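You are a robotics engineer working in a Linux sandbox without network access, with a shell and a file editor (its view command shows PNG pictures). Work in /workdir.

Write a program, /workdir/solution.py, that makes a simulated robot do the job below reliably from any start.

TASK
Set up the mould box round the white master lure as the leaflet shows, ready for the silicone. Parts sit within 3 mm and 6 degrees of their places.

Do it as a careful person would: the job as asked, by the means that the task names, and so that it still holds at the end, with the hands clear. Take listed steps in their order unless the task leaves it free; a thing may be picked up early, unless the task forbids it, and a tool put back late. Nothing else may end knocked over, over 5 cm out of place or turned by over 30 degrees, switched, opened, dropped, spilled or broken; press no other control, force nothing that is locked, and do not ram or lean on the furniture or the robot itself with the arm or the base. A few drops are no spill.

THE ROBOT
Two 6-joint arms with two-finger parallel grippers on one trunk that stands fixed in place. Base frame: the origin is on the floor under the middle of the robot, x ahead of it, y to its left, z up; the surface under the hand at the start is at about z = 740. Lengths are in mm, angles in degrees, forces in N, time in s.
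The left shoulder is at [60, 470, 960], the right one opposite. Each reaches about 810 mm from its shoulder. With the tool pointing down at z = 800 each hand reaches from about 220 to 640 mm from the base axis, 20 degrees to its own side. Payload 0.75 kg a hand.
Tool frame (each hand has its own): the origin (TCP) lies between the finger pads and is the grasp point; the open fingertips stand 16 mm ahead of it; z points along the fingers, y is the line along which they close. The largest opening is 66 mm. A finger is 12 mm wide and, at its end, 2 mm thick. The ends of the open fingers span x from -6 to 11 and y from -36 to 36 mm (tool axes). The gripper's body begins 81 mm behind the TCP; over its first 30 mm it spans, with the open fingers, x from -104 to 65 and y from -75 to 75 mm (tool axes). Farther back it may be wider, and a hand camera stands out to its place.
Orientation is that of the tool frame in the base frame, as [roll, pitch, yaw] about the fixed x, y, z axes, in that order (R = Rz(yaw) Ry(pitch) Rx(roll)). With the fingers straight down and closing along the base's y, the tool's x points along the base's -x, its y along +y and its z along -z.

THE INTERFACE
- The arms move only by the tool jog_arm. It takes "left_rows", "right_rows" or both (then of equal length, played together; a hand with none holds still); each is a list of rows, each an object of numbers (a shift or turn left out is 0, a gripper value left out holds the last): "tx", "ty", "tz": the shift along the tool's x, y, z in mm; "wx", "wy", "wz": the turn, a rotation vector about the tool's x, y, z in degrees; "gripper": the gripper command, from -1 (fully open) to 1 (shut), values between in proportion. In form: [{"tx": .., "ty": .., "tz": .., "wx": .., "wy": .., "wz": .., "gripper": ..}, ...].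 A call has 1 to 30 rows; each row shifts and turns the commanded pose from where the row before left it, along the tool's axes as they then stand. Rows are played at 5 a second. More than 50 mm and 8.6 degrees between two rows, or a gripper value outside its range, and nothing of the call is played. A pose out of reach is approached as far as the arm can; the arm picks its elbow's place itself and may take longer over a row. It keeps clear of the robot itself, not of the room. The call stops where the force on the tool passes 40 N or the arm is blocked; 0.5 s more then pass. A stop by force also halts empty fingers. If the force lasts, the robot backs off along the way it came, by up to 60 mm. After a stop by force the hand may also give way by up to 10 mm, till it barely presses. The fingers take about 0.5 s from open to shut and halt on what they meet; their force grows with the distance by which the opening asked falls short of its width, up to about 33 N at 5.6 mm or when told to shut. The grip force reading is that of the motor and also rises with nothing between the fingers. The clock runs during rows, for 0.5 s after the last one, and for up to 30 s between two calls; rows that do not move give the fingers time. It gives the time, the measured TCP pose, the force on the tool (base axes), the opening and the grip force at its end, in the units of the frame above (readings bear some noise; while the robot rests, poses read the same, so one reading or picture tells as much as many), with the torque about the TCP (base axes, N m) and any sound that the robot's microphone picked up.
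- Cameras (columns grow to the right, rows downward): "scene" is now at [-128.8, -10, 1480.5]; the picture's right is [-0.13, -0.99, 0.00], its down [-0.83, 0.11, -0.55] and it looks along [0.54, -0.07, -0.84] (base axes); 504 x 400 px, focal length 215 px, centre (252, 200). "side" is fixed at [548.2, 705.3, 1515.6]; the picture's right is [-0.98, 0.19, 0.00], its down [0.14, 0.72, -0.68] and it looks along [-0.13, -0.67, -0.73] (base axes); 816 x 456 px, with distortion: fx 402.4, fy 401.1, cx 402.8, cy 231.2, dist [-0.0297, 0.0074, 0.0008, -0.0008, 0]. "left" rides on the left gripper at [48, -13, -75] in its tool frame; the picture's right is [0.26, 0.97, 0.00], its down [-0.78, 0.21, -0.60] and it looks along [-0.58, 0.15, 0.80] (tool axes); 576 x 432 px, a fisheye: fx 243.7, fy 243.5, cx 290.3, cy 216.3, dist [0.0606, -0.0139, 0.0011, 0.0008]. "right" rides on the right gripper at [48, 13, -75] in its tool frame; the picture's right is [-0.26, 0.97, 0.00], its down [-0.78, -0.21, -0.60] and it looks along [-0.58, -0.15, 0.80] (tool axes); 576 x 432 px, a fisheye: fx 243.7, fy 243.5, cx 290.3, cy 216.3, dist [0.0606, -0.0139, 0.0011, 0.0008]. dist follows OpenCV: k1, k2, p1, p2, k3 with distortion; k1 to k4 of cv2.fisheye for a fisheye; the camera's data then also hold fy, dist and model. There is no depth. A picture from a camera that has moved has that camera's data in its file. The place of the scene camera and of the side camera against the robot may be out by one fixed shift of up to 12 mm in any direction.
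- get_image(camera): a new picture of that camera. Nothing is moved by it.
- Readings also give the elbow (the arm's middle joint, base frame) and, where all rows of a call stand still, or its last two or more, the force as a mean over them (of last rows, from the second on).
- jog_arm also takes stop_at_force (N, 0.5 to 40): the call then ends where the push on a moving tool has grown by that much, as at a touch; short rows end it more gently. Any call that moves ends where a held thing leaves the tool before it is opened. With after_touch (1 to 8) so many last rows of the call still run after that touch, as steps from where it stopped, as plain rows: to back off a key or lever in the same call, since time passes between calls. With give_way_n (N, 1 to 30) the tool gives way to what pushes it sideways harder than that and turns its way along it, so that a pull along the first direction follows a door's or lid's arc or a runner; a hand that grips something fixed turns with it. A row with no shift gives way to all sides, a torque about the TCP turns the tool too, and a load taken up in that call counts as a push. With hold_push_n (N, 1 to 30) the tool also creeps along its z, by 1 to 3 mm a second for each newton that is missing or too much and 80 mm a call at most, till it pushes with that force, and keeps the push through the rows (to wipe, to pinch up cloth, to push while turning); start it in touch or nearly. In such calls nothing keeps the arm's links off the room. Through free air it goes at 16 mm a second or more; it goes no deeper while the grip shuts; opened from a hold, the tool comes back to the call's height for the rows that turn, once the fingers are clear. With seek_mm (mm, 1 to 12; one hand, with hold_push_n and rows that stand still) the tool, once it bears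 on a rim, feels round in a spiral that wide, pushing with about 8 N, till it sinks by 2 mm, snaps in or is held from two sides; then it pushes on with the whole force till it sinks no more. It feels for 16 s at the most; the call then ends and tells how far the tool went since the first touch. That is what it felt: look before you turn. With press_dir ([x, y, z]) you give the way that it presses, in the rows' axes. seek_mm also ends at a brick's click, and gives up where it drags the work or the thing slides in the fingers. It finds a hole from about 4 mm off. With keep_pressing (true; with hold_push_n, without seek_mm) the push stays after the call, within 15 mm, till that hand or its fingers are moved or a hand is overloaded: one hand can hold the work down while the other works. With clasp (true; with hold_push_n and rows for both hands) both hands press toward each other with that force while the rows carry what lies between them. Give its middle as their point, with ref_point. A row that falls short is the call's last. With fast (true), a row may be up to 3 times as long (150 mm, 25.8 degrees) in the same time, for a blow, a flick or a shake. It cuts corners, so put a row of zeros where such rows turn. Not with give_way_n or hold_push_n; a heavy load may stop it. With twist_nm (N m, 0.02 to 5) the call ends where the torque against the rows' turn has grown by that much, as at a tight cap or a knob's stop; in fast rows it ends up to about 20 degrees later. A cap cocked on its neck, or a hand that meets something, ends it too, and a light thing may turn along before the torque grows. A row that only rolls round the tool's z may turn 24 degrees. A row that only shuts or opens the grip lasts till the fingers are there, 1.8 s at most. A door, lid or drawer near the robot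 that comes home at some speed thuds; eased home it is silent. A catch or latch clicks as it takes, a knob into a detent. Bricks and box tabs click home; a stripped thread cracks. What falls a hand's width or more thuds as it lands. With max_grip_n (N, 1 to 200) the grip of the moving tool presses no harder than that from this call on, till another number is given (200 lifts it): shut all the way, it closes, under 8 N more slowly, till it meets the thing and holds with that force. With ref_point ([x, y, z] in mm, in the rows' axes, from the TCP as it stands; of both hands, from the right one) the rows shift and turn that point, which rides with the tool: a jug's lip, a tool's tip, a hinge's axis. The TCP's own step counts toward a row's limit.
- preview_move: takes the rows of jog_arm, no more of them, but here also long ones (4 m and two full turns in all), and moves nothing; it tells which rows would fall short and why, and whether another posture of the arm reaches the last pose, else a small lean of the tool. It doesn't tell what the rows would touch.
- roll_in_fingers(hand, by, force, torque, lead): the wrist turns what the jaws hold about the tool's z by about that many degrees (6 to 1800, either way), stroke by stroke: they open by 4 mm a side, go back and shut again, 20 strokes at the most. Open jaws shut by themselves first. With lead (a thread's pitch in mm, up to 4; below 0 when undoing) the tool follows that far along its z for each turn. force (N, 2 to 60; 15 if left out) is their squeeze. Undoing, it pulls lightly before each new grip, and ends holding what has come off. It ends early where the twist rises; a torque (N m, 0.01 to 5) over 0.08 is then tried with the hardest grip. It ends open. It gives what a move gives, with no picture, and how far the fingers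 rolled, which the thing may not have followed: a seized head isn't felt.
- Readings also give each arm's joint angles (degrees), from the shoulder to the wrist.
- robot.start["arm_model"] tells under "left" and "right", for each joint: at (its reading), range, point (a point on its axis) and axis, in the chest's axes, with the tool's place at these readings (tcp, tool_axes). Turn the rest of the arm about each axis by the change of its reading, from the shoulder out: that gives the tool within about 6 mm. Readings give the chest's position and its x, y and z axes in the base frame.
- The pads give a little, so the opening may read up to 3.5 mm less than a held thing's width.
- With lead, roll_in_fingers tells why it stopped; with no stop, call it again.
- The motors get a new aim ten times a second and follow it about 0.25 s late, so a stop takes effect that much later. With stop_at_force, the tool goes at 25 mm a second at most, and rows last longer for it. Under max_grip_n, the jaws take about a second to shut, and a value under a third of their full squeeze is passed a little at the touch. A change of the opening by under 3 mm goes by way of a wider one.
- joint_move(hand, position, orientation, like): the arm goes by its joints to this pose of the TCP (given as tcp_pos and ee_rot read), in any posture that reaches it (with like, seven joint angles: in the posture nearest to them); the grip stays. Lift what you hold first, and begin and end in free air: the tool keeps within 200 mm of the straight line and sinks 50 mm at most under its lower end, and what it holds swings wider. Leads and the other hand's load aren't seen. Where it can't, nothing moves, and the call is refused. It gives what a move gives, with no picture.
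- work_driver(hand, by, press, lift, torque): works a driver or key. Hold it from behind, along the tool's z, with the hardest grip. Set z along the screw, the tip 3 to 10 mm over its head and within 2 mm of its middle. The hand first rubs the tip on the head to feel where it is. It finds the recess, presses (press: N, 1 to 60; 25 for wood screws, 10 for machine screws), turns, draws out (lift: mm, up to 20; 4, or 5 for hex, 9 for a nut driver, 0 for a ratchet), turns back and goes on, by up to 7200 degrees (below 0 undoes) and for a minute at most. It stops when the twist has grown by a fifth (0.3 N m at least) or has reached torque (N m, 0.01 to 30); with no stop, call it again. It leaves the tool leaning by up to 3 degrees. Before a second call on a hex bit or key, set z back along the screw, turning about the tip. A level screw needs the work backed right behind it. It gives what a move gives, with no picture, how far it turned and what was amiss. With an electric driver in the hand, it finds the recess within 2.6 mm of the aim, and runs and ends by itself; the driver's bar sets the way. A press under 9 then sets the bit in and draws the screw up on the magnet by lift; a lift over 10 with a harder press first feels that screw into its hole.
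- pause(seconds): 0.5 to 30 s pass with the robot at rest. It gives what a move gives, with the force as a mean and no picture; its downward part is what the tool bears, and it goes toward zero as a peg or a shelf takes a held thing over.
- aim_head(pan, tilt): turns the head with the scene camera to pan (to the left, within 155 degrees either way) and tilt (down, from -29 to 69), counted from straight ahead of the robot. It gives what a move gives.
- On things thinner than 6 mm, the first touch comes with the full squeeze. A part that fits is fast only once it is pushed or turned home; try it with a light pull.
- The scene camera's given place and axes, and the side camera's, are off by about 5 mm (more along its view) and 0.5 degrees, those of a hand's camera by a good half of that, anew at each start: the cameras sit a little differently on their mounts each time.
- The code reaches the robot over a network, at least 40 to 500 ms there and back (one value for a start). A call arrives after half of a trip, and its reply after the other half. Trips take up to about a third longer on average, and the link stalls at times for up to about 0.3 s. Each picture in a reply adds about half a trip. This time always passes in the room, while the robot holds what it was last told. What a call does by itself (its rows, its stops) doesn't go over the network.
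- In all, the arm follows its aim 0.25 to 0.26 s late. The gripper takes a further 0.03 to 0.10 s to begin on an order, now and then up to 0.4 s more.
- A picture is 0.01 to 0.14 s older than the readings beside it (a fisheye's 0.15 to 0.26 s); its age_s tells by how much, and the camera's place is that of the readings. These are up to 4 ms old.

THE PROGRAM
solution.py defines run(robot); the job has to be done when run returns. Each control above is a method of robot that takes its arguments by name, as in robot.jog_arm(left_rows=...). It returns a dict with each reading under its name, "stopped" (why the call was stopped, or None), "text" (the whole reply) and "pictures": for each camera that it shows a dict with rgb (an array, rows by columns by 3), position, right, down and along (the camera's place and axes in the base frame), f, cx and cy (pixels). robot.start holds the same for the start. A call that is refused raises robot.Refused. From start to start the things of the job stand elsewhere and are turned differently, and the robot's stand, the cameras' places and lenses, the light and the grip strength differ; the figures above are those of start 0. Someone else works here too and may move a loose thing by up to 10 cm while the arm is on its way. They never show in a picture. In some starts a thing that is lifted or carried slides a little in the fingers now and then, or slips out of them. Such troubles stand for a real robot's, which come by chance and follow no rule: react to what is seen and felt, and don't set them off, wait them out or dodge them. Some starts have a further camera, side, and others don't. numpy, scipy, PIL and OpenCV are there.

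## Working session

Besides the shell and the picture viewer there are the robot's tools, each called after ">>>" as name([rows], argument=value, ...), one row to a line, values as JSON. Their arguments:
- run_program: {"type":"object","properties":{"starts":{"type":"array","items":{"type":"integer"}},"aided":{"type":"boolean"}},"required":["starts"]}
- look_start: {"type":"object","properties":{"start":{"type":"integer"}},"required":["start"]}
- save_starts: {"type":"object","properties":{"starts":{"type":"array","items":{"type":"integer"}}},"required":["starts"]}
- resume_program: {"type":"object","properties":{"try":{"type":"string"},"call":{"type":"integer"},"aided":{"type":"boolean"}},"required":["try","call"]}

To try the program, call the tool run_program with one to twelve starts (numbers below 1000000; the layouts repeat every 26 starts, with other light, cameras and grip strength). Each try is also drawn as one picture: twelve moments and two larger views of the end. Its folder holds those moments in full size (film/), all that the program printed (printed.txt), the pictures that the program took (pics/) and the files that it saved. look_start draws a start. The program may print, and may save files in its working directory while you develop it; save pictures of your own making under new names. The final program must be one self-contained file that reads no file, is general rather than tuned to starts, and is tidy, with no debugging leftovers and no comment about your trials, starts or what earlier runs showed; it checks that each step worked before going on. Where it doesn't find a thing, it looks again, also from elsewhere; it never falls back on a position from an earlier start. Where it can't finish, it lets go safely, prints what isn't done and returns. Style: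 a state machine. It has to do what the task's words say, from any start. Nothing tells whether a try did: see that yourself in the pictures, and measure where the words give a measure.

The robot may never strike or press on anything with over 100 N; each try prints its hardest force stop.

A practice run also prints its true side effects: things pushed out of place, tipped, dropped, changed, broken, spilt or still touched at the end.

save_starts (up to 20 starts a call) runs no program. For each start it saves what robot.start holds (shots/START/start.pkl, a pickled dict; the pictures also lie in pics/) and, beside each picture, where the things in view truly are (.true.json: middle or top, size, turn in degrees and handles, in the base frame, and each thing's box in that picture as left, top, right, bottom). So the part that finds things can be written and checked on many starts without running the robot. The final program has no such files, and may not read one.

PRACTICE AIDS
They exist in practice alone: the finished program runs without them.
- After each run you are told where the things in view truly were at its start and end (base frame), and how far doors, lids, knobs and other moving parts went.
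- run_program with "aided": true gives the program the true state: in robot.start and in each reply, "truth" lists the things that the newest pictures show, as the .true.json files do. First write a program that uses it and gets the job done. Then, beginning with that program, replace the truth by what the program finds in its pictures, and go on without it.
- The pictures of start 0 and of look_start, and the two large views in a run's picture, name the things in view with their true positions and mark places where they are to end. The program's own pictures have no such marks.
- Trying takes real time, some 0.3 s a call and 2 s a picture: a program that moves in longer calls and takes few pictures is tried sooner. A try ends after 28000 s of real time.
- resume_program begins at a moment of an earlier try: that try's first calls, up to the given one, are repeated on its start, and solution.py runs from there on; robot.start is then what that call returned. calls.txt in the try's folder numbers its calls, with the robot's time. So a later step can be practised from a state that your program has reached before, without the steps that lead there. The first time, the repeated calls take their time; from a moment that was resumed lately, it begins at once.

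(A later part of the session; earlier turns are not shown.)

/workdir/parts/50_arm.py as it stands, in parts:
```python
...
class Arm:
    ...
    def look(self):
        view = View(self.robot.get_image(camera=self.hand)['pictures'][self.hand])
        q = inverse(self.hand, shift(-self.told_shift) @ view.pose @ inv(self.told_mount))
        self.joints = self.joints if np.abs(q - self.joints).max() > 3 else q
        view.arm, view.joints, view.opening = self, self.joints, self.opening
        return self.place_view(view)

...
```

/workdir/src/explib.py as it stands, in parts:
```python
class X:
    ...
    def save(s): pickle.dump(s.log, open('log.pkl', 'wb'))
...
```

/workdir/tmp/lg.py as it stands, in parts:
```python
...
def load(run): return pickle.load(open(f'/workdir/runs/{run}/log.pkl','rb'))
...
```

>>> run_program(starts=[216,217,218,219,220,221,222,223])

```text
start 216: the program ran to its end; ended at 1263 s after 609 calls; force stops 0; side effects: none; picture: runs/026_start216/film.png
truly, at the start (base frame, mm): mould plate middle [472.0, -35.0, 751.0], turned -93.0 degrees; parting bed middle [331.0, -25.0, 748.0], turned 75.0 degrees; master lure middle [430.0, 307.0, 758.0], turned -88.0 degrees; sprue wedge middle [374.0, 174.0, 759.0], turned -77.0 degrees; brass key peg middle [380.0, 120.0, 750.0], turned -20.0 degrees; brass key peg middle [355.0, 383.0, 759.0], turned 45.0 degrees; brass key peg middle [487.0, 225.0, 759.0], turned -155.0 degrees; brass key peg middle [457.0, 128.0, 750.0], turned 101.0 degrees; grooved corner post middle [599.0, -56.0, 771.0], turned 148.0 degrees; grooved corner post middle [575.0, -226.0, 771.0], turned 154.0 degrees; grooved corner post middle [408.0, -464.0, 780.0], turned 95.0 degrees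; grooved corner post middle [481.0, -522.0, 750.0], turned 4.0 degrees; long mould wall middle [568.0, -363.0, 777.0], turned -90.0 degrees; long mould wall middle [503.0, -363.0, 777.0], turned -90.0 degrees; short mould wall middle [438.0, -308.0, 777.0], turned -90.0 degrees; short mould wall middle [438.0, -418.0, 777.0], turned -90.0 degrees
truly, at the end (base frame, mm): mould plate middle [472.0, -35.0, 751.0], turned -94.0 degrees; parting bed middle [472.0, -35.0, 768.0], turned 87.0 degrees; master lure middle [470.0, -45.0, 777.0], turned 86.0 degrees; sprue wedge middle [478.0, 48.0, 780.0], turned 87.0 degrees; brass key peg middle [487.0, -115.0, 778.0], turned 70.0 degrees; brass key peg middle [449.0, -113.0, 778.0], turned -135.0 degrees; brass key peg middle [458.0, 32.0, 778.0], turned -178.0 degrees; brass key peg middle [495.0, 29.0, 778.0], turned 91.0 degrees; grooved corner post middle [447.0, 70.0, 782.0], turned 175.0 degrees; grooved corner post middle [434.0, -136.0, 782.0], turned 176.0 degrees; grooved corner post middle [498.0, -139.0, 782.0], turned 88.0 degrees; grooved corner post middle [511.0, 66.0, 782.0], turned -93.0 degrees; long mould wall middle [505.0, -37.0, 788.0], turned -94.0 degrees; long mould wall middle [440.0, -33.0, 788.0], turned -94.0 degrees; short mould wall middle [466.0, -137.0, 788.0], turned 177.0 degrees; short mould wall middle [479.0, 68.0, 788.0], turned 177.0 degrees
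GRASP: the part is no longer in the fingers

start 217: the program ran to its end; ended at 1175 s after 721 calls; force stops 0; side effects: none; picture: runs/026_start217/film.png
truly, at the start (base frame, mm): mould plate middle [457.0, -42.0, 751.0], turned -30.0 degrees; parting bed middle [360.0, 293.0, 757.0], turned -104.0 degrees; master lure middle [462.0, 288.0, 758.0], turned -91.0 degrees; sprue wedge middle [698.0, 440.0, 750.0], turned -160.0 degrees; brass key peg middle [612.0, 359.0, 750.0], turned -153.0 degrees; brass key peg middle [645.0, 360.0, 750.0], turned -172.0 degrees; brass key peg middle [629.0, 237.0, 750.0], turned -154.0 degrees; brass key peg middle [576.0, 216.0, 759.0], turned 157.0 degrees; grooved corner post middle [267.0, -79.0, 771.0], turned 154.0 degrees; grooved corner post middle [672.0, -307.0, 750.0], turned 147.0 degrees; grooved corner post middle [291.0, -199.0, 771.0], turned 105.0 degrees; grooved corner post middle [310.0, -520.0, 771.0], turned 51.0 degrees; long mould wall middle [596.0, -340.0, 777.0], turned -94.0 degrees; long mould wall middle [531.0, -335.0, 777.0], turned -94.0 degrees; short mould wall middle [470.0, -276.0, 777.0], turned -94.0 degrees; short mould wall middle [463.0, -386.0, 777.0], turned -94.0 degrees
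truly, at the end (base frame, mm): mould plate middle [458.0, -45.0, 751.0], turned -29.0 degrees; parting bed middle [458.0, -45.0, 768.0], turned -30.0 degrees; master lure middle [452.0, -38.0, 777.0], turned -31.0 degrees; sprue wedge middle [532.0, -86.0, 780.0], turned -30.0 degrees; brass key peg middle [399.0, 10.0, 778.0], turned 110.0 degrees; brass key peg middle [525.0, -62.0, 778.0], turned -153.0 degrees; brass key peg middle [506.0, -95.0, 778.0], turned -115.0 degrees; brass key peg middle [380.0, -23.0, 778.0], turned 56.0 degrees; grooved corner post middle [384.0, 34.0, 782.0], turned 151.0 degrees; grooved corner post middle [532.0, -124.0, 782.0], turned -29.0 degrees; grooved corner post middle [352.0, -22.0, 782.0], turned 150.0 degrees; grooved corner post middle [563.0, -68.0, 782.0], turned -27.0 degrees; long mould wall middle [441.0, -73.0, 788.0], turned 151.0 degrees; long mould wall middle [474.0, -17.0, 788.0], turned -30.0 degrees; short mould wall middle [548.0, -95.0, 788.0], turned -120.0 degrees; short mould wall middle [368.0, 7.0, 788.0], turned -120.0 degrees
CHECK: the bed does not sit in its place
SEAT: the post would not go into its place

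start 218: the program ran to its end; ended at 2256 s after 603 calls; force stops 0; side effects: none; picture: runs/026_start218/film.png
truly, at the start (base frame, mm): mould plate middle [481.0, -106.0, 751.0], turned -3.0 degrees; parting bed middle [340.0, 107.0, 754.0], turned -43.0 degrees; master lure middle [700.0, 290.0, 749.0], turned 27.0 degrees; sprue wedge middle [486.0, 336.0, 759.0], turned 96.0 degrees; brass key peg middle [493.0, 20.0, 750.0], turned -142.0 degrees; brass key peg middle [591.0, 338.0, 759.0], turned -132.0 degrees; brass key peg middle [580.0, 138.0, 750.0], turned 100.0 degrees; brass key peg middle [466.0, 141.0, 750.0], turned 27.0 degrees; grooved corner post middle [401.0, -478.0, 780.0], turned 47.0 degrees; grooved corner post middle [264.0, -452.0, 750.0], turned 141.0 degrees; grooved corner post middle [313.0, -216.0, 771.0], turned -134.0 degrees; grooved corner post middle [467.0, -405.0, 780.0], turned 97.0 degrees; long mould wall middle [568.0, -363.0, 777.0], turned -90.0 degrees; long mould wall middle [503.0, -363.0, 777.0], turned -90.0 degrees; short mould wall middle [438.0, -308.0, 777.0], turned -90.0 degrees; short mould wall middle [438.0, -418.0, 777.0], turned -90.0 degrees
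truly, at the end (base frame, mm): mould plate middle [481.0, -105.0, 751.0], turned -3.0 degrees; parting bed middle [482.0, -105.0, 768.0], turned 177.0 degrees; master lure middle [145.0, -163.0, 55.0], turned 170.0 degrees; sprue wedge middle [486.0, 336.0, 759.0], turned 96.0 degrees; brass key peg middle [493.0, 20.0, 750.0], turned -142.0 degrees; brass key peg middle [591.0, 338.0, 759.0], turned -132.0 degrees; brass key peg middle [580.0, 138.0, 750.0], turned 100.0 degrees; brass key peg middle [466.0, 141.0, 750.0], turned 27.0 degrees; grooved corner post middle [401.0, -478.0, 780.0], turned 47.0 degrees; grooved corner post middle [264.0, -452.0, 750.0], turned 141.0 degrees; grooved corner post middle [313.0, -216.0, 771.0], turned -134.0 degrees; grooved corner post middle [467.0, -405.0, 780.0], turned 97.0 degrees; long mould wall middle [568.0, -363.0, 777.0], turned -90.0 degrees; long mould wall middle [503.0, -363.0, 777.0], turned -90.0 degrees; short mould wall middle [438.0, -308.0, 777.0], turned -90.0 degrees; short mould wall middle [438.0, -418.0, 777.0], turned -90.0 degrees
The bed is not where it was.
CARRY: the arm was stopped on its way
CHOOSE: no way was found to move the lure
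A lure was not found.
CHOOSE: no way was found to move the lure
CHOOSE: no way was found to move the lure
CHOOSE: no way was found to move the lure
CHOOSE: no way was found to move the lure
CHOOSE: no way was found to move the lure
CHOOSE: no way was found to move the lure
CHOOSE: no way was found to move the lure
CHOOSE: no way was found to move the lure
CHOOSE: no way was found to move the lure
CHOOSE: no way was found to move the lure
CHOOSE: no way was found to move the lure
CHOOSE: no way was found to move the lure
A lure was not found.
CHOOSE: no way was found to move the lure
Not done: a lure is not in its place.
Not done: a wedge is not in its place.
Not done: a peg is not in its place.
Not done: a peg is not in its place.
Not done: a peg is not in its place.
Not done: a peg is not in its place.
Not done: a post is not in its place.
Not done: a post is not in its place.
Not done: a post is not in its place.
Not done: a post is not in its place.
Not done: a long wall is not in its place.
Not done: a long wall is not in its place.
Not done: a short wall is not in its place.
Not done: a short wall is not in its place.

start 219: the program ran to its end; ended at 1133 s after 652 calls; force stops 0; side effects: none; picture: runs/026_start219/film.png
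truly, at the start (base frame, mm): mould plate middle [514.0, -61.0, 751.0], turned -95.0 degrees; parting bed middle [665.0, 291.0, 753.0], turned 55.0 degrees; master lure middle [468.0, 307.0, 758.0], turned -91.0 degrees; sprue wedge middle [357.0, 102.0, 750.0], turned 138.0 degrees; brass key peg middle [558.0, 404.0, 744.0], turned -1.0 degrees; brass key peg middle [377.0, 43.0, 750.0], turned 135.0 degrees; brass key peg middle [307.0, 99.0, 750.0], turned 31.0 degrees; brass key peg middle [583.0, 155.0, 759.0], turned -88.0 degrees; grooved corner post middle [359.0, -124.0, 771.0], turned 10.0 degrees; grooved corner post middle [353.0, -171.0, 771.0], turned 153.0 degrees; grooved corner post middle [654.0, -444.0, 750.0], turned -11.0 degrees; grooved corner post middle [546.0, -456.0, 780.0], turned -170.0 degrees; long mould wall middle [568.0, -392.0, 777.0], turned -82.0 degrees; long mould wall middle [503.0, -401.0, 777.0], turned -82.0 degrees; short mould wall middle [431.0, -356.0, 777.0], turned -82.0 degrees; short mould wall middle [447.0, -465.0, 777.0], turned -82.0 degrees
truly, at the end (base frame, mm): mould plate middle [514.0, -61.0, 751.0], turned -95.0 degrees; parting bed middle [515.0, -60.0, 768.0], turned 85.0 degrees; master lure middle [511.0, -70.0, 777.0], turned 84.0 degrees; sprue wedge middle [522.0, 23.0, 780.0], turned 85.0 degrees; brass key peg middle [502.0, 7.0, 778.0], turned -35.0 degrees; brass key peg middle [489.0, -137.0, 778.0], turned 126.0 degrees; brass key peg middle [526.0, -140.0, 778.0], turned -40.0 degrees; brass key peg middle [539.0, 4.0, 778.0], turned 92.0 degrees; grooved corner post middle [491.0, 45.0, 782.0], turned -5.0 degrees; grooved corner post middle [537.0, -166.0, 782.0], turned 85.0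 degrees; grooved corner post middle [555.0, 40.0, 782.0], turned 174.0 degrees; grooved corner post middle [473.0, -161.0, 782.0], turned 176.0 degrees; long mould wall middle [547.0, -63.0, 788.0], turned 85.0 degrees; long mould wall middle [482.0, -58.0, 788.0], turned 85.0 degrees; short mould wall middle [523.0, 42.0, 788.0], turned 175.0 degrees; short mould wall middle [506.0, -163.0, 788.0], turned -5.0 degrees

start 220: the program ran to its end; ended at 1084 s after 663 calls; force stops 0; side effects: none; picture: runs/026_start220/film.png
truly, at the start (base frame, mm): mould plate middle [474.0, 8.0, 751.0], turned -27.0 degrees; parting bed middle [400.0, 370.0, 757.0], turned -173.0 degrees; master lure middle [738.0, 354.0, 749.0], turned -59.0 degrees; sprue wedge middle [374.0, 158.0, 759.0], turned 139.0 degrees; brass key peg middle [314.0, 163.0, 759.0], turned 125.0 degrees; brass key peg middle [576.0, 386.0, 759.0], turned -112.0 degrees; brass key peg middle [318.0, 289.0, 759.0], turned 14.0 degrees; brass key peg middle [562.0, 154.0, 759.0], turned 21.0 degrees; grooved corner post middle [269.0, -104.0, 771.0], turned 118.0 degrees; grooved corner post middle [384.0, -450.0, 780.0], turned 153.0 degrees; grooved corner post middle [342.0, -147.0, 771.0], turned -123.0 degrees; grooved corner post middle [621.0, -253.0, 771.0], turned 40.0 degrees; long mould wall middle [568.0, -384.0, 777.0], turned -99.0 degrees; long mould wall middle [504.0, -374.0, 777.0], turned -99.0 degrees; short mould wall middle [448.0, -309.0, 777.0], turned -99.0 degrees; short mould wall middle [431.0, -418.0, 777.0], turned -99.0 degrees
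truly, at the end (base frame, mm): mould plate middle [474.0, 8.0, 751.0], turned -27.0 degrees; parting bed middle [474.0, 7.0, 768.0], turned -27.0 degrees; master lure middle [467.0, 13.0, 777.0], turned -27.0 degrees; sprue wedge middle [549.0, -31.0, 780.0], turned -28.0 degrees; brass key peg middle [524.0, -39.0, 778.0], turned 139.0 degrees; brass key peg middle [413.0, 61.0, 778.0], turned 168.0 degrees; brass key peg middle [396.0, 26.0, 778.0], turned 62.0 degrees; brass key peg middle [542.0, -7.0, 778.0], turned 78.0 degrees; grooved corner post middle [398.0, 84.0, 782.0], turned 63.0 degrees; grooved corner post middle [581.0, -11.0, 782.0], turned 63.0 degrees; grooved corner post middle [368.0, 26.0, 782.0], turned -117.0 degrees; grooved corner post middle [551.0, -68.0, 782.0], turned 63.0 degrees; long mould wall middle [460.0, -21.0, 788.0], turned 153.0 degrees; long mould wall middle [490.0, 36.0, 788.0], turned -27.0 degrees; short mould wall middle [567.0, -39.0, 788.0], turned -118.0 degrees; short mould wall middle [383.0, 56.0, 788.0], turned -118.0 degrees
SEAT: the post has slid in the fingers

start 221: the program ran to its end; ended at 1360 s after 690 calls; force stops 0; side effects: none; picture: runs/026_start221/film.png
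truly, at the start (base frame, mm): mould plate middle [470.0, -71.0, 751.0], turned -81.0 degrees; parting bed middle [315.0, -90.0, 748.0], turned 101.0 degrees; master lure middle [729.0, 350.0, 749.0], turned 50.0 degrees; sprue wedge middle [500.0, 163.0, 759.0], turned -88.0 degrees; brass key peg middle [450.0, 285.0, 759.0], turned 167.0 degrees; brass key peg middle [626.0, -35.0, 750.0], turned 30.0 degrees; brass key peg middle [346.0, 157.0, 759.0], turned -115.0 degrees; brass key peg middle [607.0, -124.0, 750.0], turned 101.0 degrees; grooved corner post middle [269.0, -419.0, 771.0], turned -74.0 degrees; grooved corner post middle [628.0, -184.0, 750.0], turned -40.0 degrees; grooved corner post middle [440.0, -515.0, 771.0], turned -117.0 degrees; grooved corner post middle [340.0, -456.0, 780.0], turned -134.0 degrees; long mould wall middle [577.0, -352.0, 777.0], turned -89.0 degrees; long mould wall middle [512.0, -354.0, 777.0], turned -89.0 degrees; short mould wall middle [446.0, -300.0, 777.0], turned -89.0 degrees; short mould wall middle [448.0, -410.0, 777.0], turned -89.0 degrees
truly, at the end (base frame, mm): mould plate middle [470.0, -71.0, 751.0], turned -81.0 degrees; parting bed middle [471.0, -71.0, 768.0], turned 99.0 degrees; master lure middle [470.0, -81.0, 777.0], turned 99.0 degrees; sprue wedge middle [458.0, 11.0, 780.0], turned 99.0 degrees; brass key peg middle [478.0, -2.0, 778.0], turned -152.0 degrees; brass key peg middle [465.0, -152.0, 778.0], turned 66.0 degrees; brass key peg middle [441.0, -9.0, 778.0], turned -65.0 degrees; brass key peg middle [502.0, -146.0, 778.0], turned 68.0 degrees; grooved corner post middle [422.0, 26.0, 782.0], turned 99.0 degrees; grooved corner post middle [485.0, 37.0, 782.0], turned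 99.0 degrees; grooved corner post middle [519.0, -168.0, 782.0], turned -80.0 degrees; grooved corner post middle [455.0, -178.0, 782.0], turned -81.0 degrees; long mould wall middle [502.0, -65.0, 788.0], turned -81.0 degrees; long mould wall middle [438.0, -77.0, 788.0], turned -81.0 degrees; short mould wall middle [454.0, 32.0, 788.0], turned -170.0 degrees; short mould wall middle [486.0, -173.0, 788.0], turned -171.0 degrees
GRASP: the lure was not gripped
GRASP: the peg was not gripped

start 222: the program ran to its end; ended at 1332 s after 723 calls; force stops 0; side effects: none; picture: runs/026_start222/film.png
truly, at the start (base frame, mm): mould plate middle [485.0, -75.0, 751.0], turned -58.0 degrees; parting bed middle [352.0, 280.0, 756.0], turned 89.0 degrees; master lure middle [512.0, 307.0, 758.0], turned -91.0 degrees; sprue wedge middle [672.0, 291.0, 750.0], turned 100.0 degrees; brass key peg middle [441.0, 220.0, 759.0], turned 126.0 degrees; brass key peg middle [443.0, 157.0, 759.0], turned -63.0 degrees; brass key peg middle [654.0, 233.0, 750.0], turned -147.0 degrees; brass key peg middle [439.0, 370.0, 759.0], turned -55.0 degrees; grooved corner post middle [651.0, -187.0, 771.0], turned -116.0 degrees; grooved corner post middle [405.0, -521.0, 780.0], turned -148.0 degrees; grooved corner post middle [316.0, -275.0, 771.0], turned 156.0 degrees; grooved corner post middle [708.0, -395.0, 750.0], turned 56.0 degrees; long mould wall middle [635.0, -372.0, 777.0], turned -83.0 degrees; long mould wall middle [570.0, -380.0, 777.0], turned -83.0 degrees; short mould wall middle [499.0, -334.0, 777.0], turned -83.0 degrees; short mould wall middle [512.0, -443.0, 777.0], turned -83.0 degrees
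truly, at the end (base frame, mm): mould plate middle [485.0, -74.0, 751.0], turned -58.0 degrees; parting bed middle [486.0, -75.0, 768.0], turned -58.0 degrees; master lure middle [483.0, -65.0, 777.0], turned -58.0 degrees; sprue wedge middle [530.0, -146.0, 780.0], turned -59.0 degrees; brass key peg middle [504.0, -140.0, 778.0], turned 67.0 degrees; brass key peg middle [461.0, 3.0, 778.0], turned -33.0 degrees; brass key peg middle [537.0, -121.0, 778.0], turned -16.0 degrees; brass key peg middle [429.0, -17.0, 778.0], turned 123.0 degrees; grooved corner post middle [458.0, 30.0, 782.0], turned -147.0 degrees; grooved corner post middle [403.0, -4.0, 782.0], turned -148.0 degrees; grooved corner post middle [512.0, -180.0, 782.0], turned 121.0 degrees; grooved corner post middle [567.0, -146.0, 782.0], turned -58.0 degrees; long mould wall middle [513.0, -58.0, 788.0], turned -58.0 degrees; long mould wall middle [458.0, -92.0, 788.0], turned -58.0 degrees; short mould wall middle [540.0, -162.0, 788.0], turned -148.0 degrees; short mould wall middle [432.0, 13.0, 788.0], turned -149.0 degrees

start 223: the program ran to its end; ended at 2702 s after 934 calls; force stops 0; side effects: none; picture: runs/026_start223/film.png
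truly, at the start (base frame, mm): mould plate middle [469.0, -62.0, 751.0], turned 93.0 degrees; parting bed middle [340.0, 304.0, 757.0], turned -84.0 degrees; master lure middle [511.0, 431.0, 750.0], turned -134.0 degrees; sprue wedge middle [448.0, 106.0, 750.0], turned 164.0 degrees; brass key peg middle [613.0, 404.0, 750.0], turned 171.0 degrees; brass key peg middle [615.0, 134.0, 750.0], turned 151.0 degrees; brass key peg middle [663.0, 247.0, 750.0], turned 13.0 degrees; brass key peg middle [434.0, 172.0, 759.0], turned 154.0 degrees; grooved corner post middle [362.0, -117.0, 771.0], turned -180.0 degrees; grooved corner post middle [288.0, -176.0, 771.0], turned -76.0 degrees; grooved corner post middle [555.0, -385.0, 780.0], turned 50.0 degrees; grooved corner post middle [312.0, -313.0, 771.0], turned -131.0 degrees; long mould wall middle [588.0, -386.0, 777.0], turned -89.0 degrees; long mould wall middle [523.0, -388.0, 777.0], turned -89.0 degrees; short mould wall middle [456.0, -334.0, 777.0], turned -89.0 degrees; short mould wall middle [459.0, -444.0, 777.0], turned -89.0 degrees
truly, at the end (base frame, mm): mould plate middle [469.0, -62.0, 751.0], turned 93.0 degrees; parting bed middle [469.0, -62.0, 768.0], turned 93.0 degrees; master lure middle [467.0, -71.0, 777.0], turned 94.0 degrees; sprue wedge middle [464.0, 21.0, 780.0], turned 93.0 degrees; brass key peg middle [446.0, 2.0, 778.0], turned 131.0 degrees; brass key peg middle [492.0, -140.0, 778.0], turned 64.0 degrees; brass key peg middle [484.0, 5.0, 778.0], turned -15.0 degrees; brass key peg middle [454.0, -142.0, 778.0], turned -140.0 degrees; grooved corner post middle [495.0, 43.0, 782.0], turned -87.0 degrees; grooved corner post middle [123.0, -135.0, 56.0], turned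 53.0 degrees; grooved corner post middle [444.0, -167.0, 782.0], turned 4.0 degrees; grooved corner post middle [431.0, 39.0, 782.0], turned -177.0 degrees; long mould wall middle [588.0, -386.0, 777.0], turned -89.0 degrees; long mould wall middle [523.0, -388.0, 777.0], turned -89.0 degrees; short mould wall middle [456.0, -334.0, 777.0], turned -89.0 degrees; short mould wall middle [459.0, -444.0, 777.0], turned -89.0 degrees
GRASP: the hand was stopped
GRASP: the part is no longer in the fingers
CHOOSE: no way was found to move the post
CHOOSE: no way was found to move the post
CHOOSE: no way was found to move the post
The post is not where it was.
GRASP: the post was not gripped
The post is not where it was.
A post was not found.
CHOOSE: no way was found to move the post
A post was not found.
CHOOSE: no way was found to move the post
GRASP: the post was not gripped
A post was not found.
CHOOSE: no way was found to move the post
Not done: a post is not in its place.
Not done: a long wall is not in its place.
Not done: a long wall is not in its place.
Not done: a short wall is not in its place.
Not done: a short wall is not in its place.
```

View /workdir/runs/026_start218/film.png

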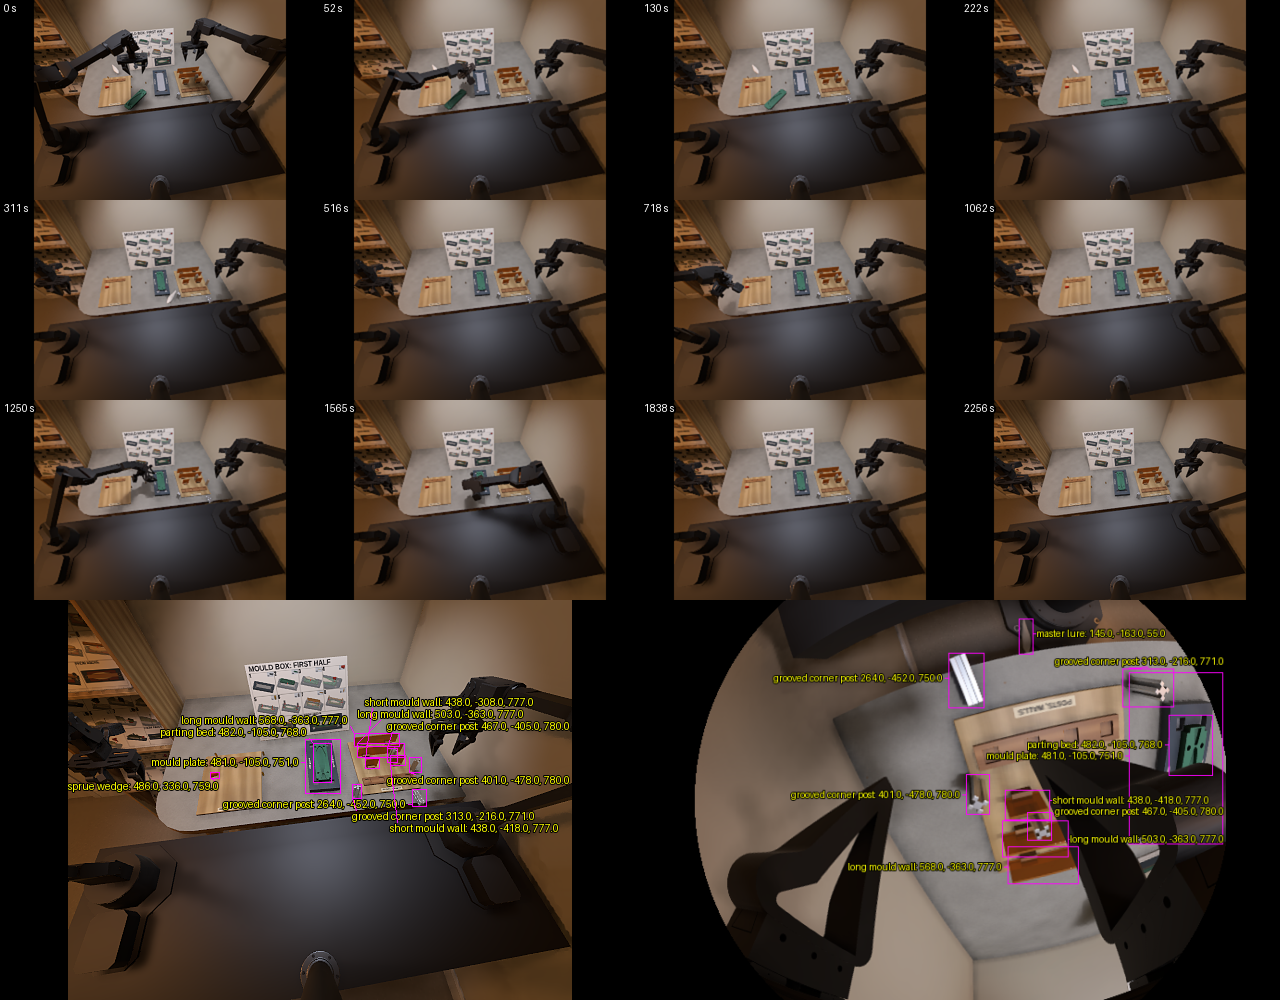

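```bash
cd /workdir; awk 'NR>=1 && NR<=260' runs/026_start218/calls.txt | tr '\n' ';' | sed 's/jog_arm/j/g; s/get_image/IMG/g; s/ s / /g'; echo; ls runs/026_start218/pics | wc -l; ls runs/026_start218/pics | grep png | tr '\n' ' '; ls runs/026_start218/film
```

```text
1 2.4 joint_move;2 4.2 joint_move;3 5.7 j;4 6.1 IMG;5 8.8 j;6 9.1 IMG;7 11.4 j;8 11.7 IMG;9 13.9 j;10 14.3 IMG;11 16.6 j;12 16.9 IMG;13 19.2 j;14 19.6 IMG;15 21.6 j;16 23.4 j;17 23.8 IMG;18 26.4 j;19 26.8 IMG;20 29.0 j;21 29.3 IMG;22 31.5 j;23 31.9 IMG;24 34.1 j;25 34.5 IMG;26 36.8 j;27 37.2 IMG;28 39.2 j;29 52.0 j;30 52.4 IMG;31 55.7 j;32 56.0 IMG;33 61.8 j;34 68.7 j;35 69.8 j;36 70.2 IMG;37 77.4 j;38 78.9 j;39 79.2 IMG;40 96.6 j;41 101.5 j;42 101.9 IMG;43 130.4 j;44 136.8 j;45 137.2 IMG;46 146.1 j;47 150.6 j;48 151.0 IMG;49 155.5 j;50 161.1 j;51 161.4 IMG;52 167.0 j;53 173.9 j;54 175.8 j;55 176.1 IMG;56 188.0 j;57 189.2 j;58 189.6 IMG;59 191.7 j;60 193.4 j;61 194.7 j;62 196.0 j;63 196.4 IMG;64 198.3 j;65 200.3 j;66 200.7 IMG;67 205.2 j;68 205.6 IMG;69 207.8 j;70 209.3 j;71 210.6 j;72 213.0 j;73 215.1 j;74 215.5 IMG;75 221.8 j;76 227.3 j;77 227.6 IMG;78 230.0 j;79 231.4 j;80 233.0 j;81 234.3 j;82 234.7 IMG;83 236.6 j;84 238.6 j;85 239.0 IMG;86 244.3 j;87 244.6 IMG;88 246.9 j;89 247.3 IMG;90 249.3 j;91 250.6 j;92 252.1 j;93 253.3 j;94 255.0 j;95 256.4 j;96 258.1 j;97 260.1 j;98 260.4 IMG;99 267.6 j;100 272.4 j;101 272.8 IMG;102 275.1 j;103 276.6 j;104 278.2 j;105 279.4 j;106 280.9 j;107 281.2 IMG;108 283.1 j;109 285.3 j;110 285.7 IMG;111 293.0 j;112 293.3 IMG;113 295.5 j;114 296.8 j;115 298.2 j;116 300.7 j;117 303.0 j;118 303.4 IMG;119 310.8 j;120 315.3 j;121 315.6 IMG;122 317.9 j;123 319.5 j;124 321.0 j;125 322.5 j;126 323.7 j;127 324.2 IMG;128 326.1 j;129 328.2 j;130 328.6 IMG;131 331.4 j;132 333.1 j;133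 334.4 j;134 335.5 joint_move;135 339.2 j;136 341.1 j;137 341.4 IMG;138 344.5 j;139 344.9 IMG;140 349.4 j;141 356.4 j;142 358.4 j;143 360.9 j;144 361.3 IMG;145 368.6 j;146 373.0 j;147 373.4 IMG;148 378.3 j;149 382.2 j;150 382.6 IMG;151 403.1 j;152 404.2 joint_move;153 410.8 j;154 411.2 IMG;155 417.5 j;156 423.8 j;157 424.2 IMG;158 431.0 j;159 435.1 j;160 435.4 IMG;161 442.7 j;162 445.7 j;163 446.1 IMG;164 452.7 j;165 453.0 IMG;166 462.2 j;167 466.9 j;168 467.3 IMG;169 472.1 j;170 476.8 j;171 477.1 IMG;172 482.0 j;173 485.3 j;174 485.6 IMG;175 489.0 j;176 491.6 j;177 492.0 IMG;178 502.5 j;179 505.8 j;180 506.1 IMG;181 510.5 j;182 510.9 IMG;183 516.3 j;184 520.2 j;185 520.6 IMG;186 524.8 j;187 531.3 j;188 531.7 IMG;189 546.4 j;190 552.0 j;191 552.4 IMG;192 558.3 j;193 561.6 j;194 561.9 IMG;195 565.3 j;196 571.6 j;197 572.0 IMG;198 578.5 j;199 584.6 j;200 585.0 IMG;201 601.6 j;202 606.3 j;203 606.7 IMG;204 612.3 j;205 612.6 IMG;206 617.1 j;207 622.1 j;208 622.4 IMG;209 639.2 j;210 640.3 joint_move;211 645.0 j;212 649.9 j;213 650.2 IMG;214 654.2 j;215 654.5 IMG;216 659.7 j;217 664.9 j;218 665.2 IMG;219 672.5 j;220 676.6 j;221 676.9 IMG;222 681.9 j;223 682.2 IMG;224 693.2 j;225 693.5 IMG;226 698.2 j;227 703.7 j;228 704.1 IMG;229 708.1 j;230 708.5 IMG;231 713.2 j;232 718.1 j;233 718.5 IMG;234 743.2 j;235 744.3 joint_move;236 749.0 j;237 753.1 j;238 753.4 IMG;239 758.9 j;240 759.2 IMG;241 764.5 j;242 769.4 j;243 769.8 IMG;244 774.9 j;245 780.3 j;246 780.7 IMG;247 785.2 j;248 785.6 IMG;249 800.7 j;250 801.9 j;251 807.3 j;252 807.7 IMG;253 813.2 j;254 818.2 j;255 818.5 IMG;256 823.6 j;257 828.9 j;258 829.2 IMG;259 834.7 j;260 840.6 j;
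410
000_left.png 000_right.png 000_scene.png 000_side.png 005_left.png 007_left.png 010_left.png 012_left.png 015_left.png 017_left.png 021_right.png 023_right.png 026_right.png 028_right.png 031_right.png 033_right.png 038_left.png 040_left.png 046_right.png 050_right.png 054_left.png 059_right.png 063_left.png 067_right.png 073_left.png 077_left.png 082_left.png 086_left.png 088_left.png 095_left.png 099_right.png 105_right.png 108_right.png 110_right.png 113_right.png 123_right.png 126_left.png 133_left.png 136_left.png 139_left.png 145_left.png 149_right.png 155_right.png 159_right.png 166_right.png 168_right.png 174_left.png 178_left.png 181_right.png 186_right.png 189_left.png 193_right.png 196_right.png 198_right.png 202_left.png 205_right.png 208_left.png 212_right.png 215_left.png 217_left.png 221_right.png 224_left.png 228_right.png 231_left.png 234_right.png 238_left.png 241_right.png 244_right.png 247_left.png 253_right.png 255_right.png 258_left.png 261_left.png 264_left.png 266_left.png 269_right.png 271_right.png 275_left.png 280_right.png 283_right.png 286_left.png 289_right.png 291_right.png 296_left.png 299_right.png 302_left.png 305_right.png 308_right.png 311_left.png 314_right.png 316_right.png 320_left.png 323_right.png 326_left.png 329_right.png 336_left.png 338_left.png 341_right.png 343_right.png 345_right.png 349_left.png 351_left.png 354_right.png 357_left.png 359_left.png 363_right.png 366_left.png 369_right.png 374_right.png 376_right.png 379_left.png 382_right.png 385_left.png 387_left.png 391_right.png 393_right.png 396_left.png 401_right.png 403_right.png 407_left.png 410_right.png 413_right.png 416_left.png 418_left.png 421_right.png 423_right.png 428_right.png 430_right.png 434_left.png 438_right.png 440_right.png 444_left.png 446_left.png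 450_right.png 453_left.png 455_left.png 458_right.png 460_right.png 463_left.png 467_right.png 469_right.png 472_left.png 474_left.png 479_right.png 481_right.png 484_right.png 487_left.png 491_right.png 494_left.png 497_right.png 500_left.png 502_left.png 507_right.png 509_right.png 512_right.png 514_right.png 516_right.png 518_right.png 522_right.png 524_right.png 526_right.png 529_left.png 532_right.png 538_right.png 540_right.png 542_right.png 545_left.png 548_left.png 550_left.png 553_right.png 556_left.png 559_right.png 563_left.png 565_left.png 568_right.png 571_left.png 574_right.png 577_left.png 580_right.png 583_left.png 589_left.png 592_left.png 595_right.png 597_right.png 600_left.png 605_right.png 607_right.png 609_right.png 613_left.png 616_right.png 619_left.png 622_right.png 625_left.png 628_right.png 631_left.png 634_right.png 637_left.png 639_left.png 643_right.png 645_right.png 648_left.png 650_left.png 653_right.png 656_left.png 659_right.png 00_0s.png
01_52s.png
02_130s.png
03_222s.png
04_311s.png
05_516s.png
06_718s.png
07_1062s.png
08_1250s.png
09_1565s.png
10_1838s.png
11_2256s.png
```

```bash
cd /workdir; cat > tmp/mont.py <<'E'
import sys, json, glob, numpy as np
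from PIL import Image, ImageDraw
run=sys.argv[1]; a,b=int(sys.argv[2]),int(sys.argv[3])
fs=[f for f in sorted(glob.glob(f'runs/{run}/pics/*.png')) if a<=int(f.split('/')[-1].split('_')[0])<=b]
cols=int(sys.argv[4]) if len(sys.argv)>4 else 4
W,H=(432,324)
im=Image.new('RGB',(W*cols,H*((len(fs)+cols-1)//cols)))
for i,f in enumerate(fs):
    p=Image.open(f).resize((W,H)); d=ImageDraw.Draw(p); j=json.load(open(f[:-4]+'.json'))
    pos=j.get('position',j.get('pos'))
    d.text((4,4),f.split('/')[-1]+' '+str([round(x) for x in pos]),fill=(255,255,0))
    im.paste(p,((i%cols)*W,(i//cols)*H))
im.save('tmp/a.png'); print(len(fs))
E
python3 tmp/mont.py 026_start218 113 168 4; cat runs/026_start218/pics/139_left.json
```

```text
12
{"position": [218.7, -88.6, 840.4], "right": [0.4817, 0.8668, -0.1292], "down": [0.4167, -0.0968, 0.9039], "along": [0.771, -0.4892, -0.4078], "f": 243.7, "cx": 290.3, "cy": 216.3, "fy": 243.5, "dist": [0.0606, -0.0139, 0.0011, 0.0008], "model": "fisheye", "age_s": 0.216}
```

View /workdir/tmp/a.png

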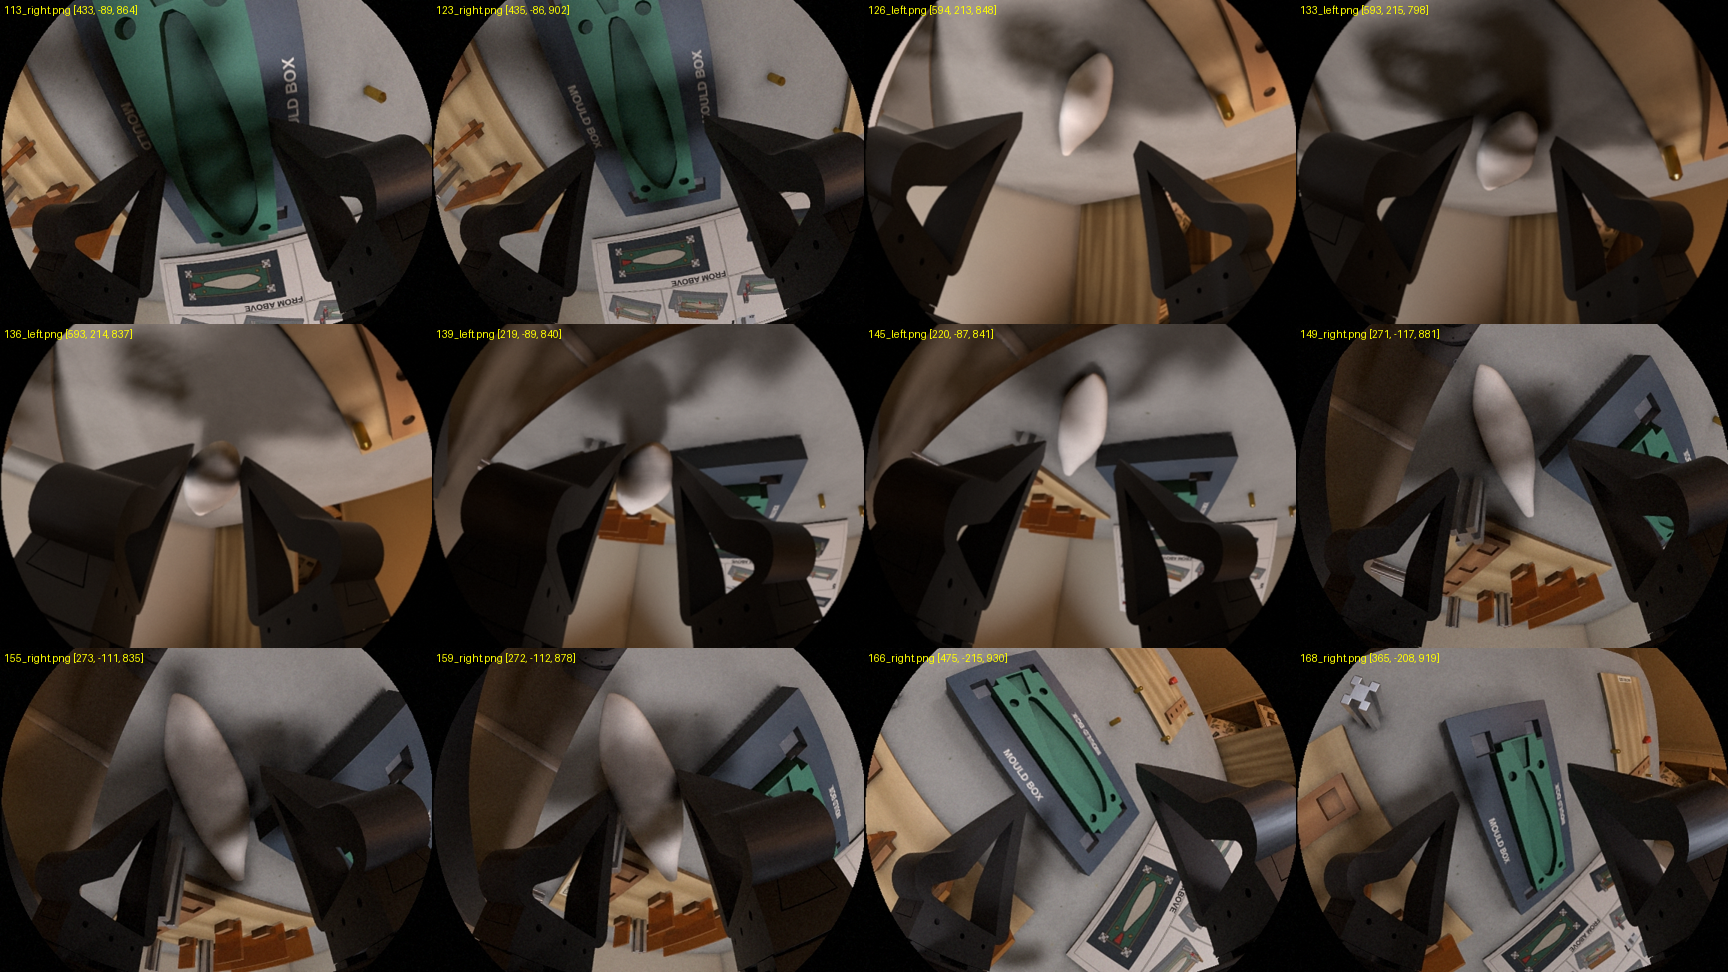

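View /workdir/runs/026_start223/film.png

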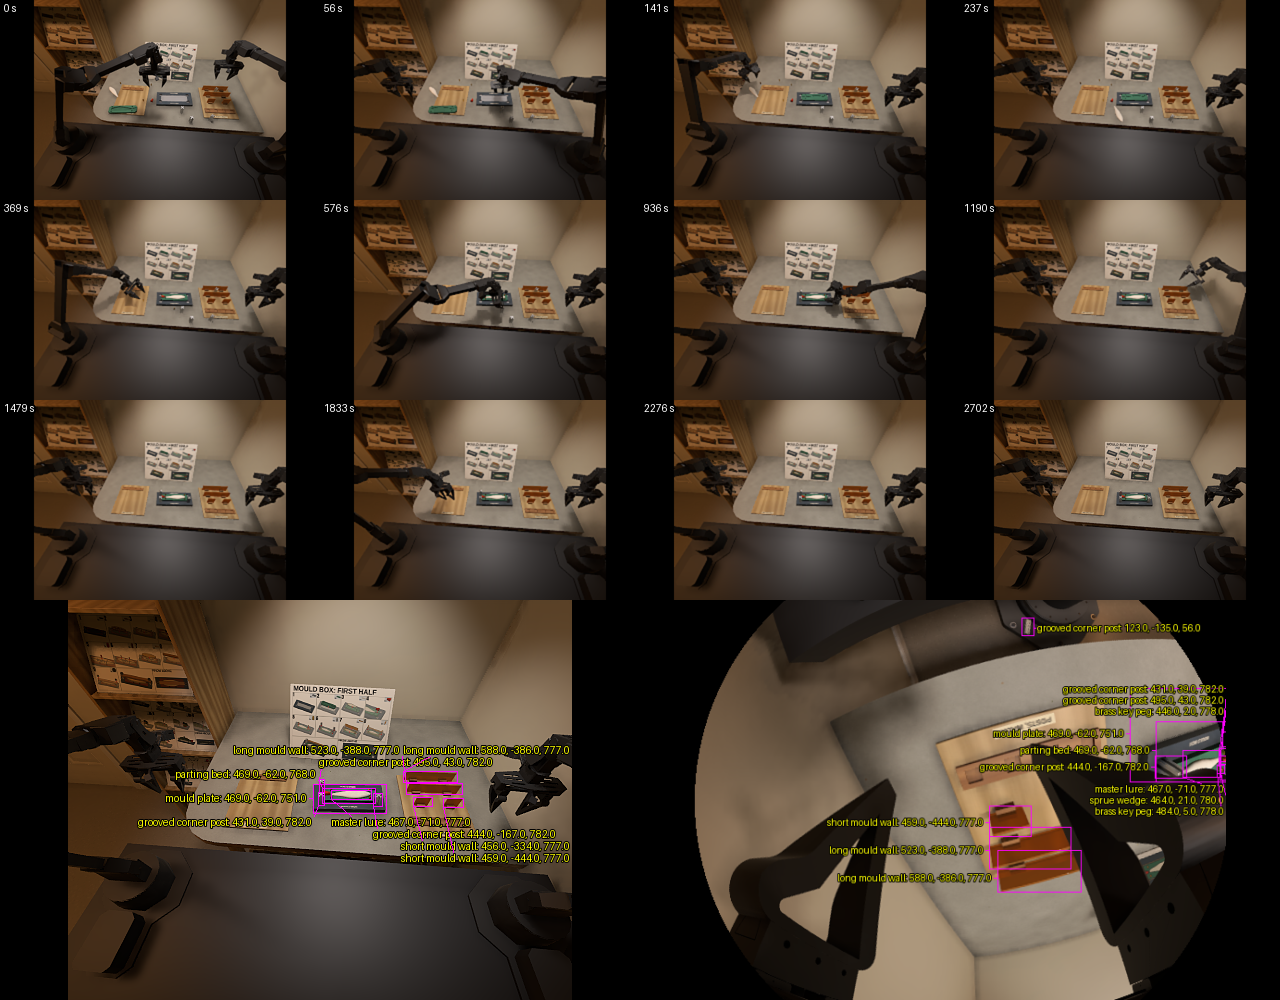

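```bash
cd /workdir; python3 - <<'E'
import json,glob
for f in sorted(glob.glob('runs/026_start223/pics/*.json')):
    n=int(f.split('/')[-1].split('_')[0])
    if 330<n<760:
        j=json.load(open(f)); print(f.split('/')[-1][:-5],[round(x) for x in j['position']],end='; ')
E
wc -l parts/*.py
```

```text
331_right [340, -87, 889]; 337_right [340, -87, 843]; 340_right [342, -86, 888]; 342_right [450, -117, 914]; 344_right [449, -116, 886]; 348_right [448, -116, 869]; 351_right [448, -116, 916]; 355_right [476, -166, 906]; 356_right [476, -166, 906]; 358_right [412, -39, 923]; 362_left [386, -15, 931]; 364_left [287, 44, 898]; 368_left [370, -122, 923]; 374_left [368, -122, 877]; 377_left [368, -120, 924]; 380_left [495, 50, 938]; 382_left [494, 48, 930]; 390_left [493, 48, 896]; 393_left [492, 49, 936]; 396_right [310, -296, 928]; 402_right [310, -295, 880]; 405_right [309, -296, 924]; 407_right [437, 53, 936]; 409_right [438, 54, 926]; 417_right [438, 57, 895]; 420_right [439, 57, 948]; 423_right [520, -414, 931]; 429_right [516, -409, 882]; 432_right [517, -409, 928]; 434_right [396, -151, 930]; 437_right [392, -156, 914]; 441_right [394, -154, 894]; 446_right [395, -154, 894]; 451_right [395, -154, 895]; 456_right [396, -155, 894]; 464_right [395, -155, 883]; 467_right [396, -155, 930]; 470_right [239, -169, 920]; 476_right [241, -169, 874]; 479_right [241, -172, 918]; 487_left [345, -128, 929]; 491_right [357, -43, 891]; 494_right [394, -124, 961]; 497_right [388, -212, 967]; 500_right [219, -160, 963]; 503_left [500, 315, 977]; 506_right [596, -531, 991]; 508_right [532, 21, 928]; 510_right [625, -344, 934]; 514_left [536, 442, 1018]; 517_right [434, -509, 997]; 520_left [332, 200, 944]; 522_left [456, 121, 954]; 524_left [283, 379, 1010]; 528_right [502, -289, 963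]; 531_left [555, 350, 963]; 534_right [450, -527, 986]; 537_right [409, -224, 844]; 539_right [403, -178, 899]; 546_left [358, -7, 962]; 548_left [435, -21, 943]; 552_right [370, -130, 967]; 554_right [317, -135, 959]; 558_left [384, -17, 944]; 564_right [522, -105, 905]; 567_right [411, -120, 932]; 569_right [398, -129, 1001]; 571_right [415, -191, 961]; 574_right [532, -217, 994]; 578_left [420, 264, 949]; 581_right [598, -425, 978]; 584_left [521, 240, 985]; 587_right [453, -438, 950]; 590_left [552, 392, 1007]; 592_left [406, 113, 972]; 596_right [550, -420, 961]; 599_left [635, 402, 976]; 604_right [506, -58, 930]; 606_right [407, -115, 948]; 609_right [414, -197, 927]; 612_left [405, -20, 937]; 615_right [487, -216, 975]; 618_left [496, 325, 991]; 621_right [546, -464, 966]; 624_left [350, 204, 975]; 627_right [355, -417, 956]; 631_left [576, 439, 974]; 634_right [599, -310, 946]; 637_left [389, 296, 958]; 639_left [284, 80, 968]; 642_right [542, -67, 906]; 644_right [510, -158, 848]; 648_left [541, 15, 953]; 651_right [570, -188, 939]; 653_right [512, -157, 958]; 656_left [388, 486, 889]; 659_right [544, -461, 966]; 661_right [296, -401, 992]; 664_left [652, 390, 957]; 668_right [465, -60, 907]; 670_right [401, -96, 907]; 676_right [388, -91, 857]; 683_right [364, -51, 930]; 685_right [490, -78, 949]; 688_left [414, 48, 954]; 690_left [357, 0, 941]; 693_right [359, -98, 990]; 697_left [474, 378, 938]; 700_right [643, -474, 1008]; 703_left [428, 295, 957]; 706_right [253, -397, 941]; 709_left [511, 324, 924]; 712_right [513, -367, 992]; 715_left [363, 185, 974]; 718_right [350, -480, 976]; 721_right [523, -447, 928]; 724_left [527, 483, 946]; 727_right [288, -8, 938]; 729_right [256, -329, 956]; 731_right [446, -37, 894]; 733_right [507, -164, 844]; 736_right [613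, -135, 883]; 740_left [517, 36, 926]; 743_left [494, 75, 954]; 746_left [542, 438, 976]; 749_right [577, -541, 994]; 752_left [347, 274, 958]; 755_right [613, -271, 953]; 758_right [555, -446, 991];    171 parts/10_math.py
   155 parts/20_shapes.py
   104 parts/25_parts.py
   181 parts/30_vision.py
   242 parts/40_scene.py
   186 parts/50_arm.py
    94 parts/55_calibration.py
   282 parts/57_finder.py
   349 parts/60_planner.py
   668 parts/70_job.py
   125 parts/90_dev.py
  2557 total
```

```bash
cd /workdir; python3 tmp/mont.py 026_start223 467 500 4
```

```text
9
```

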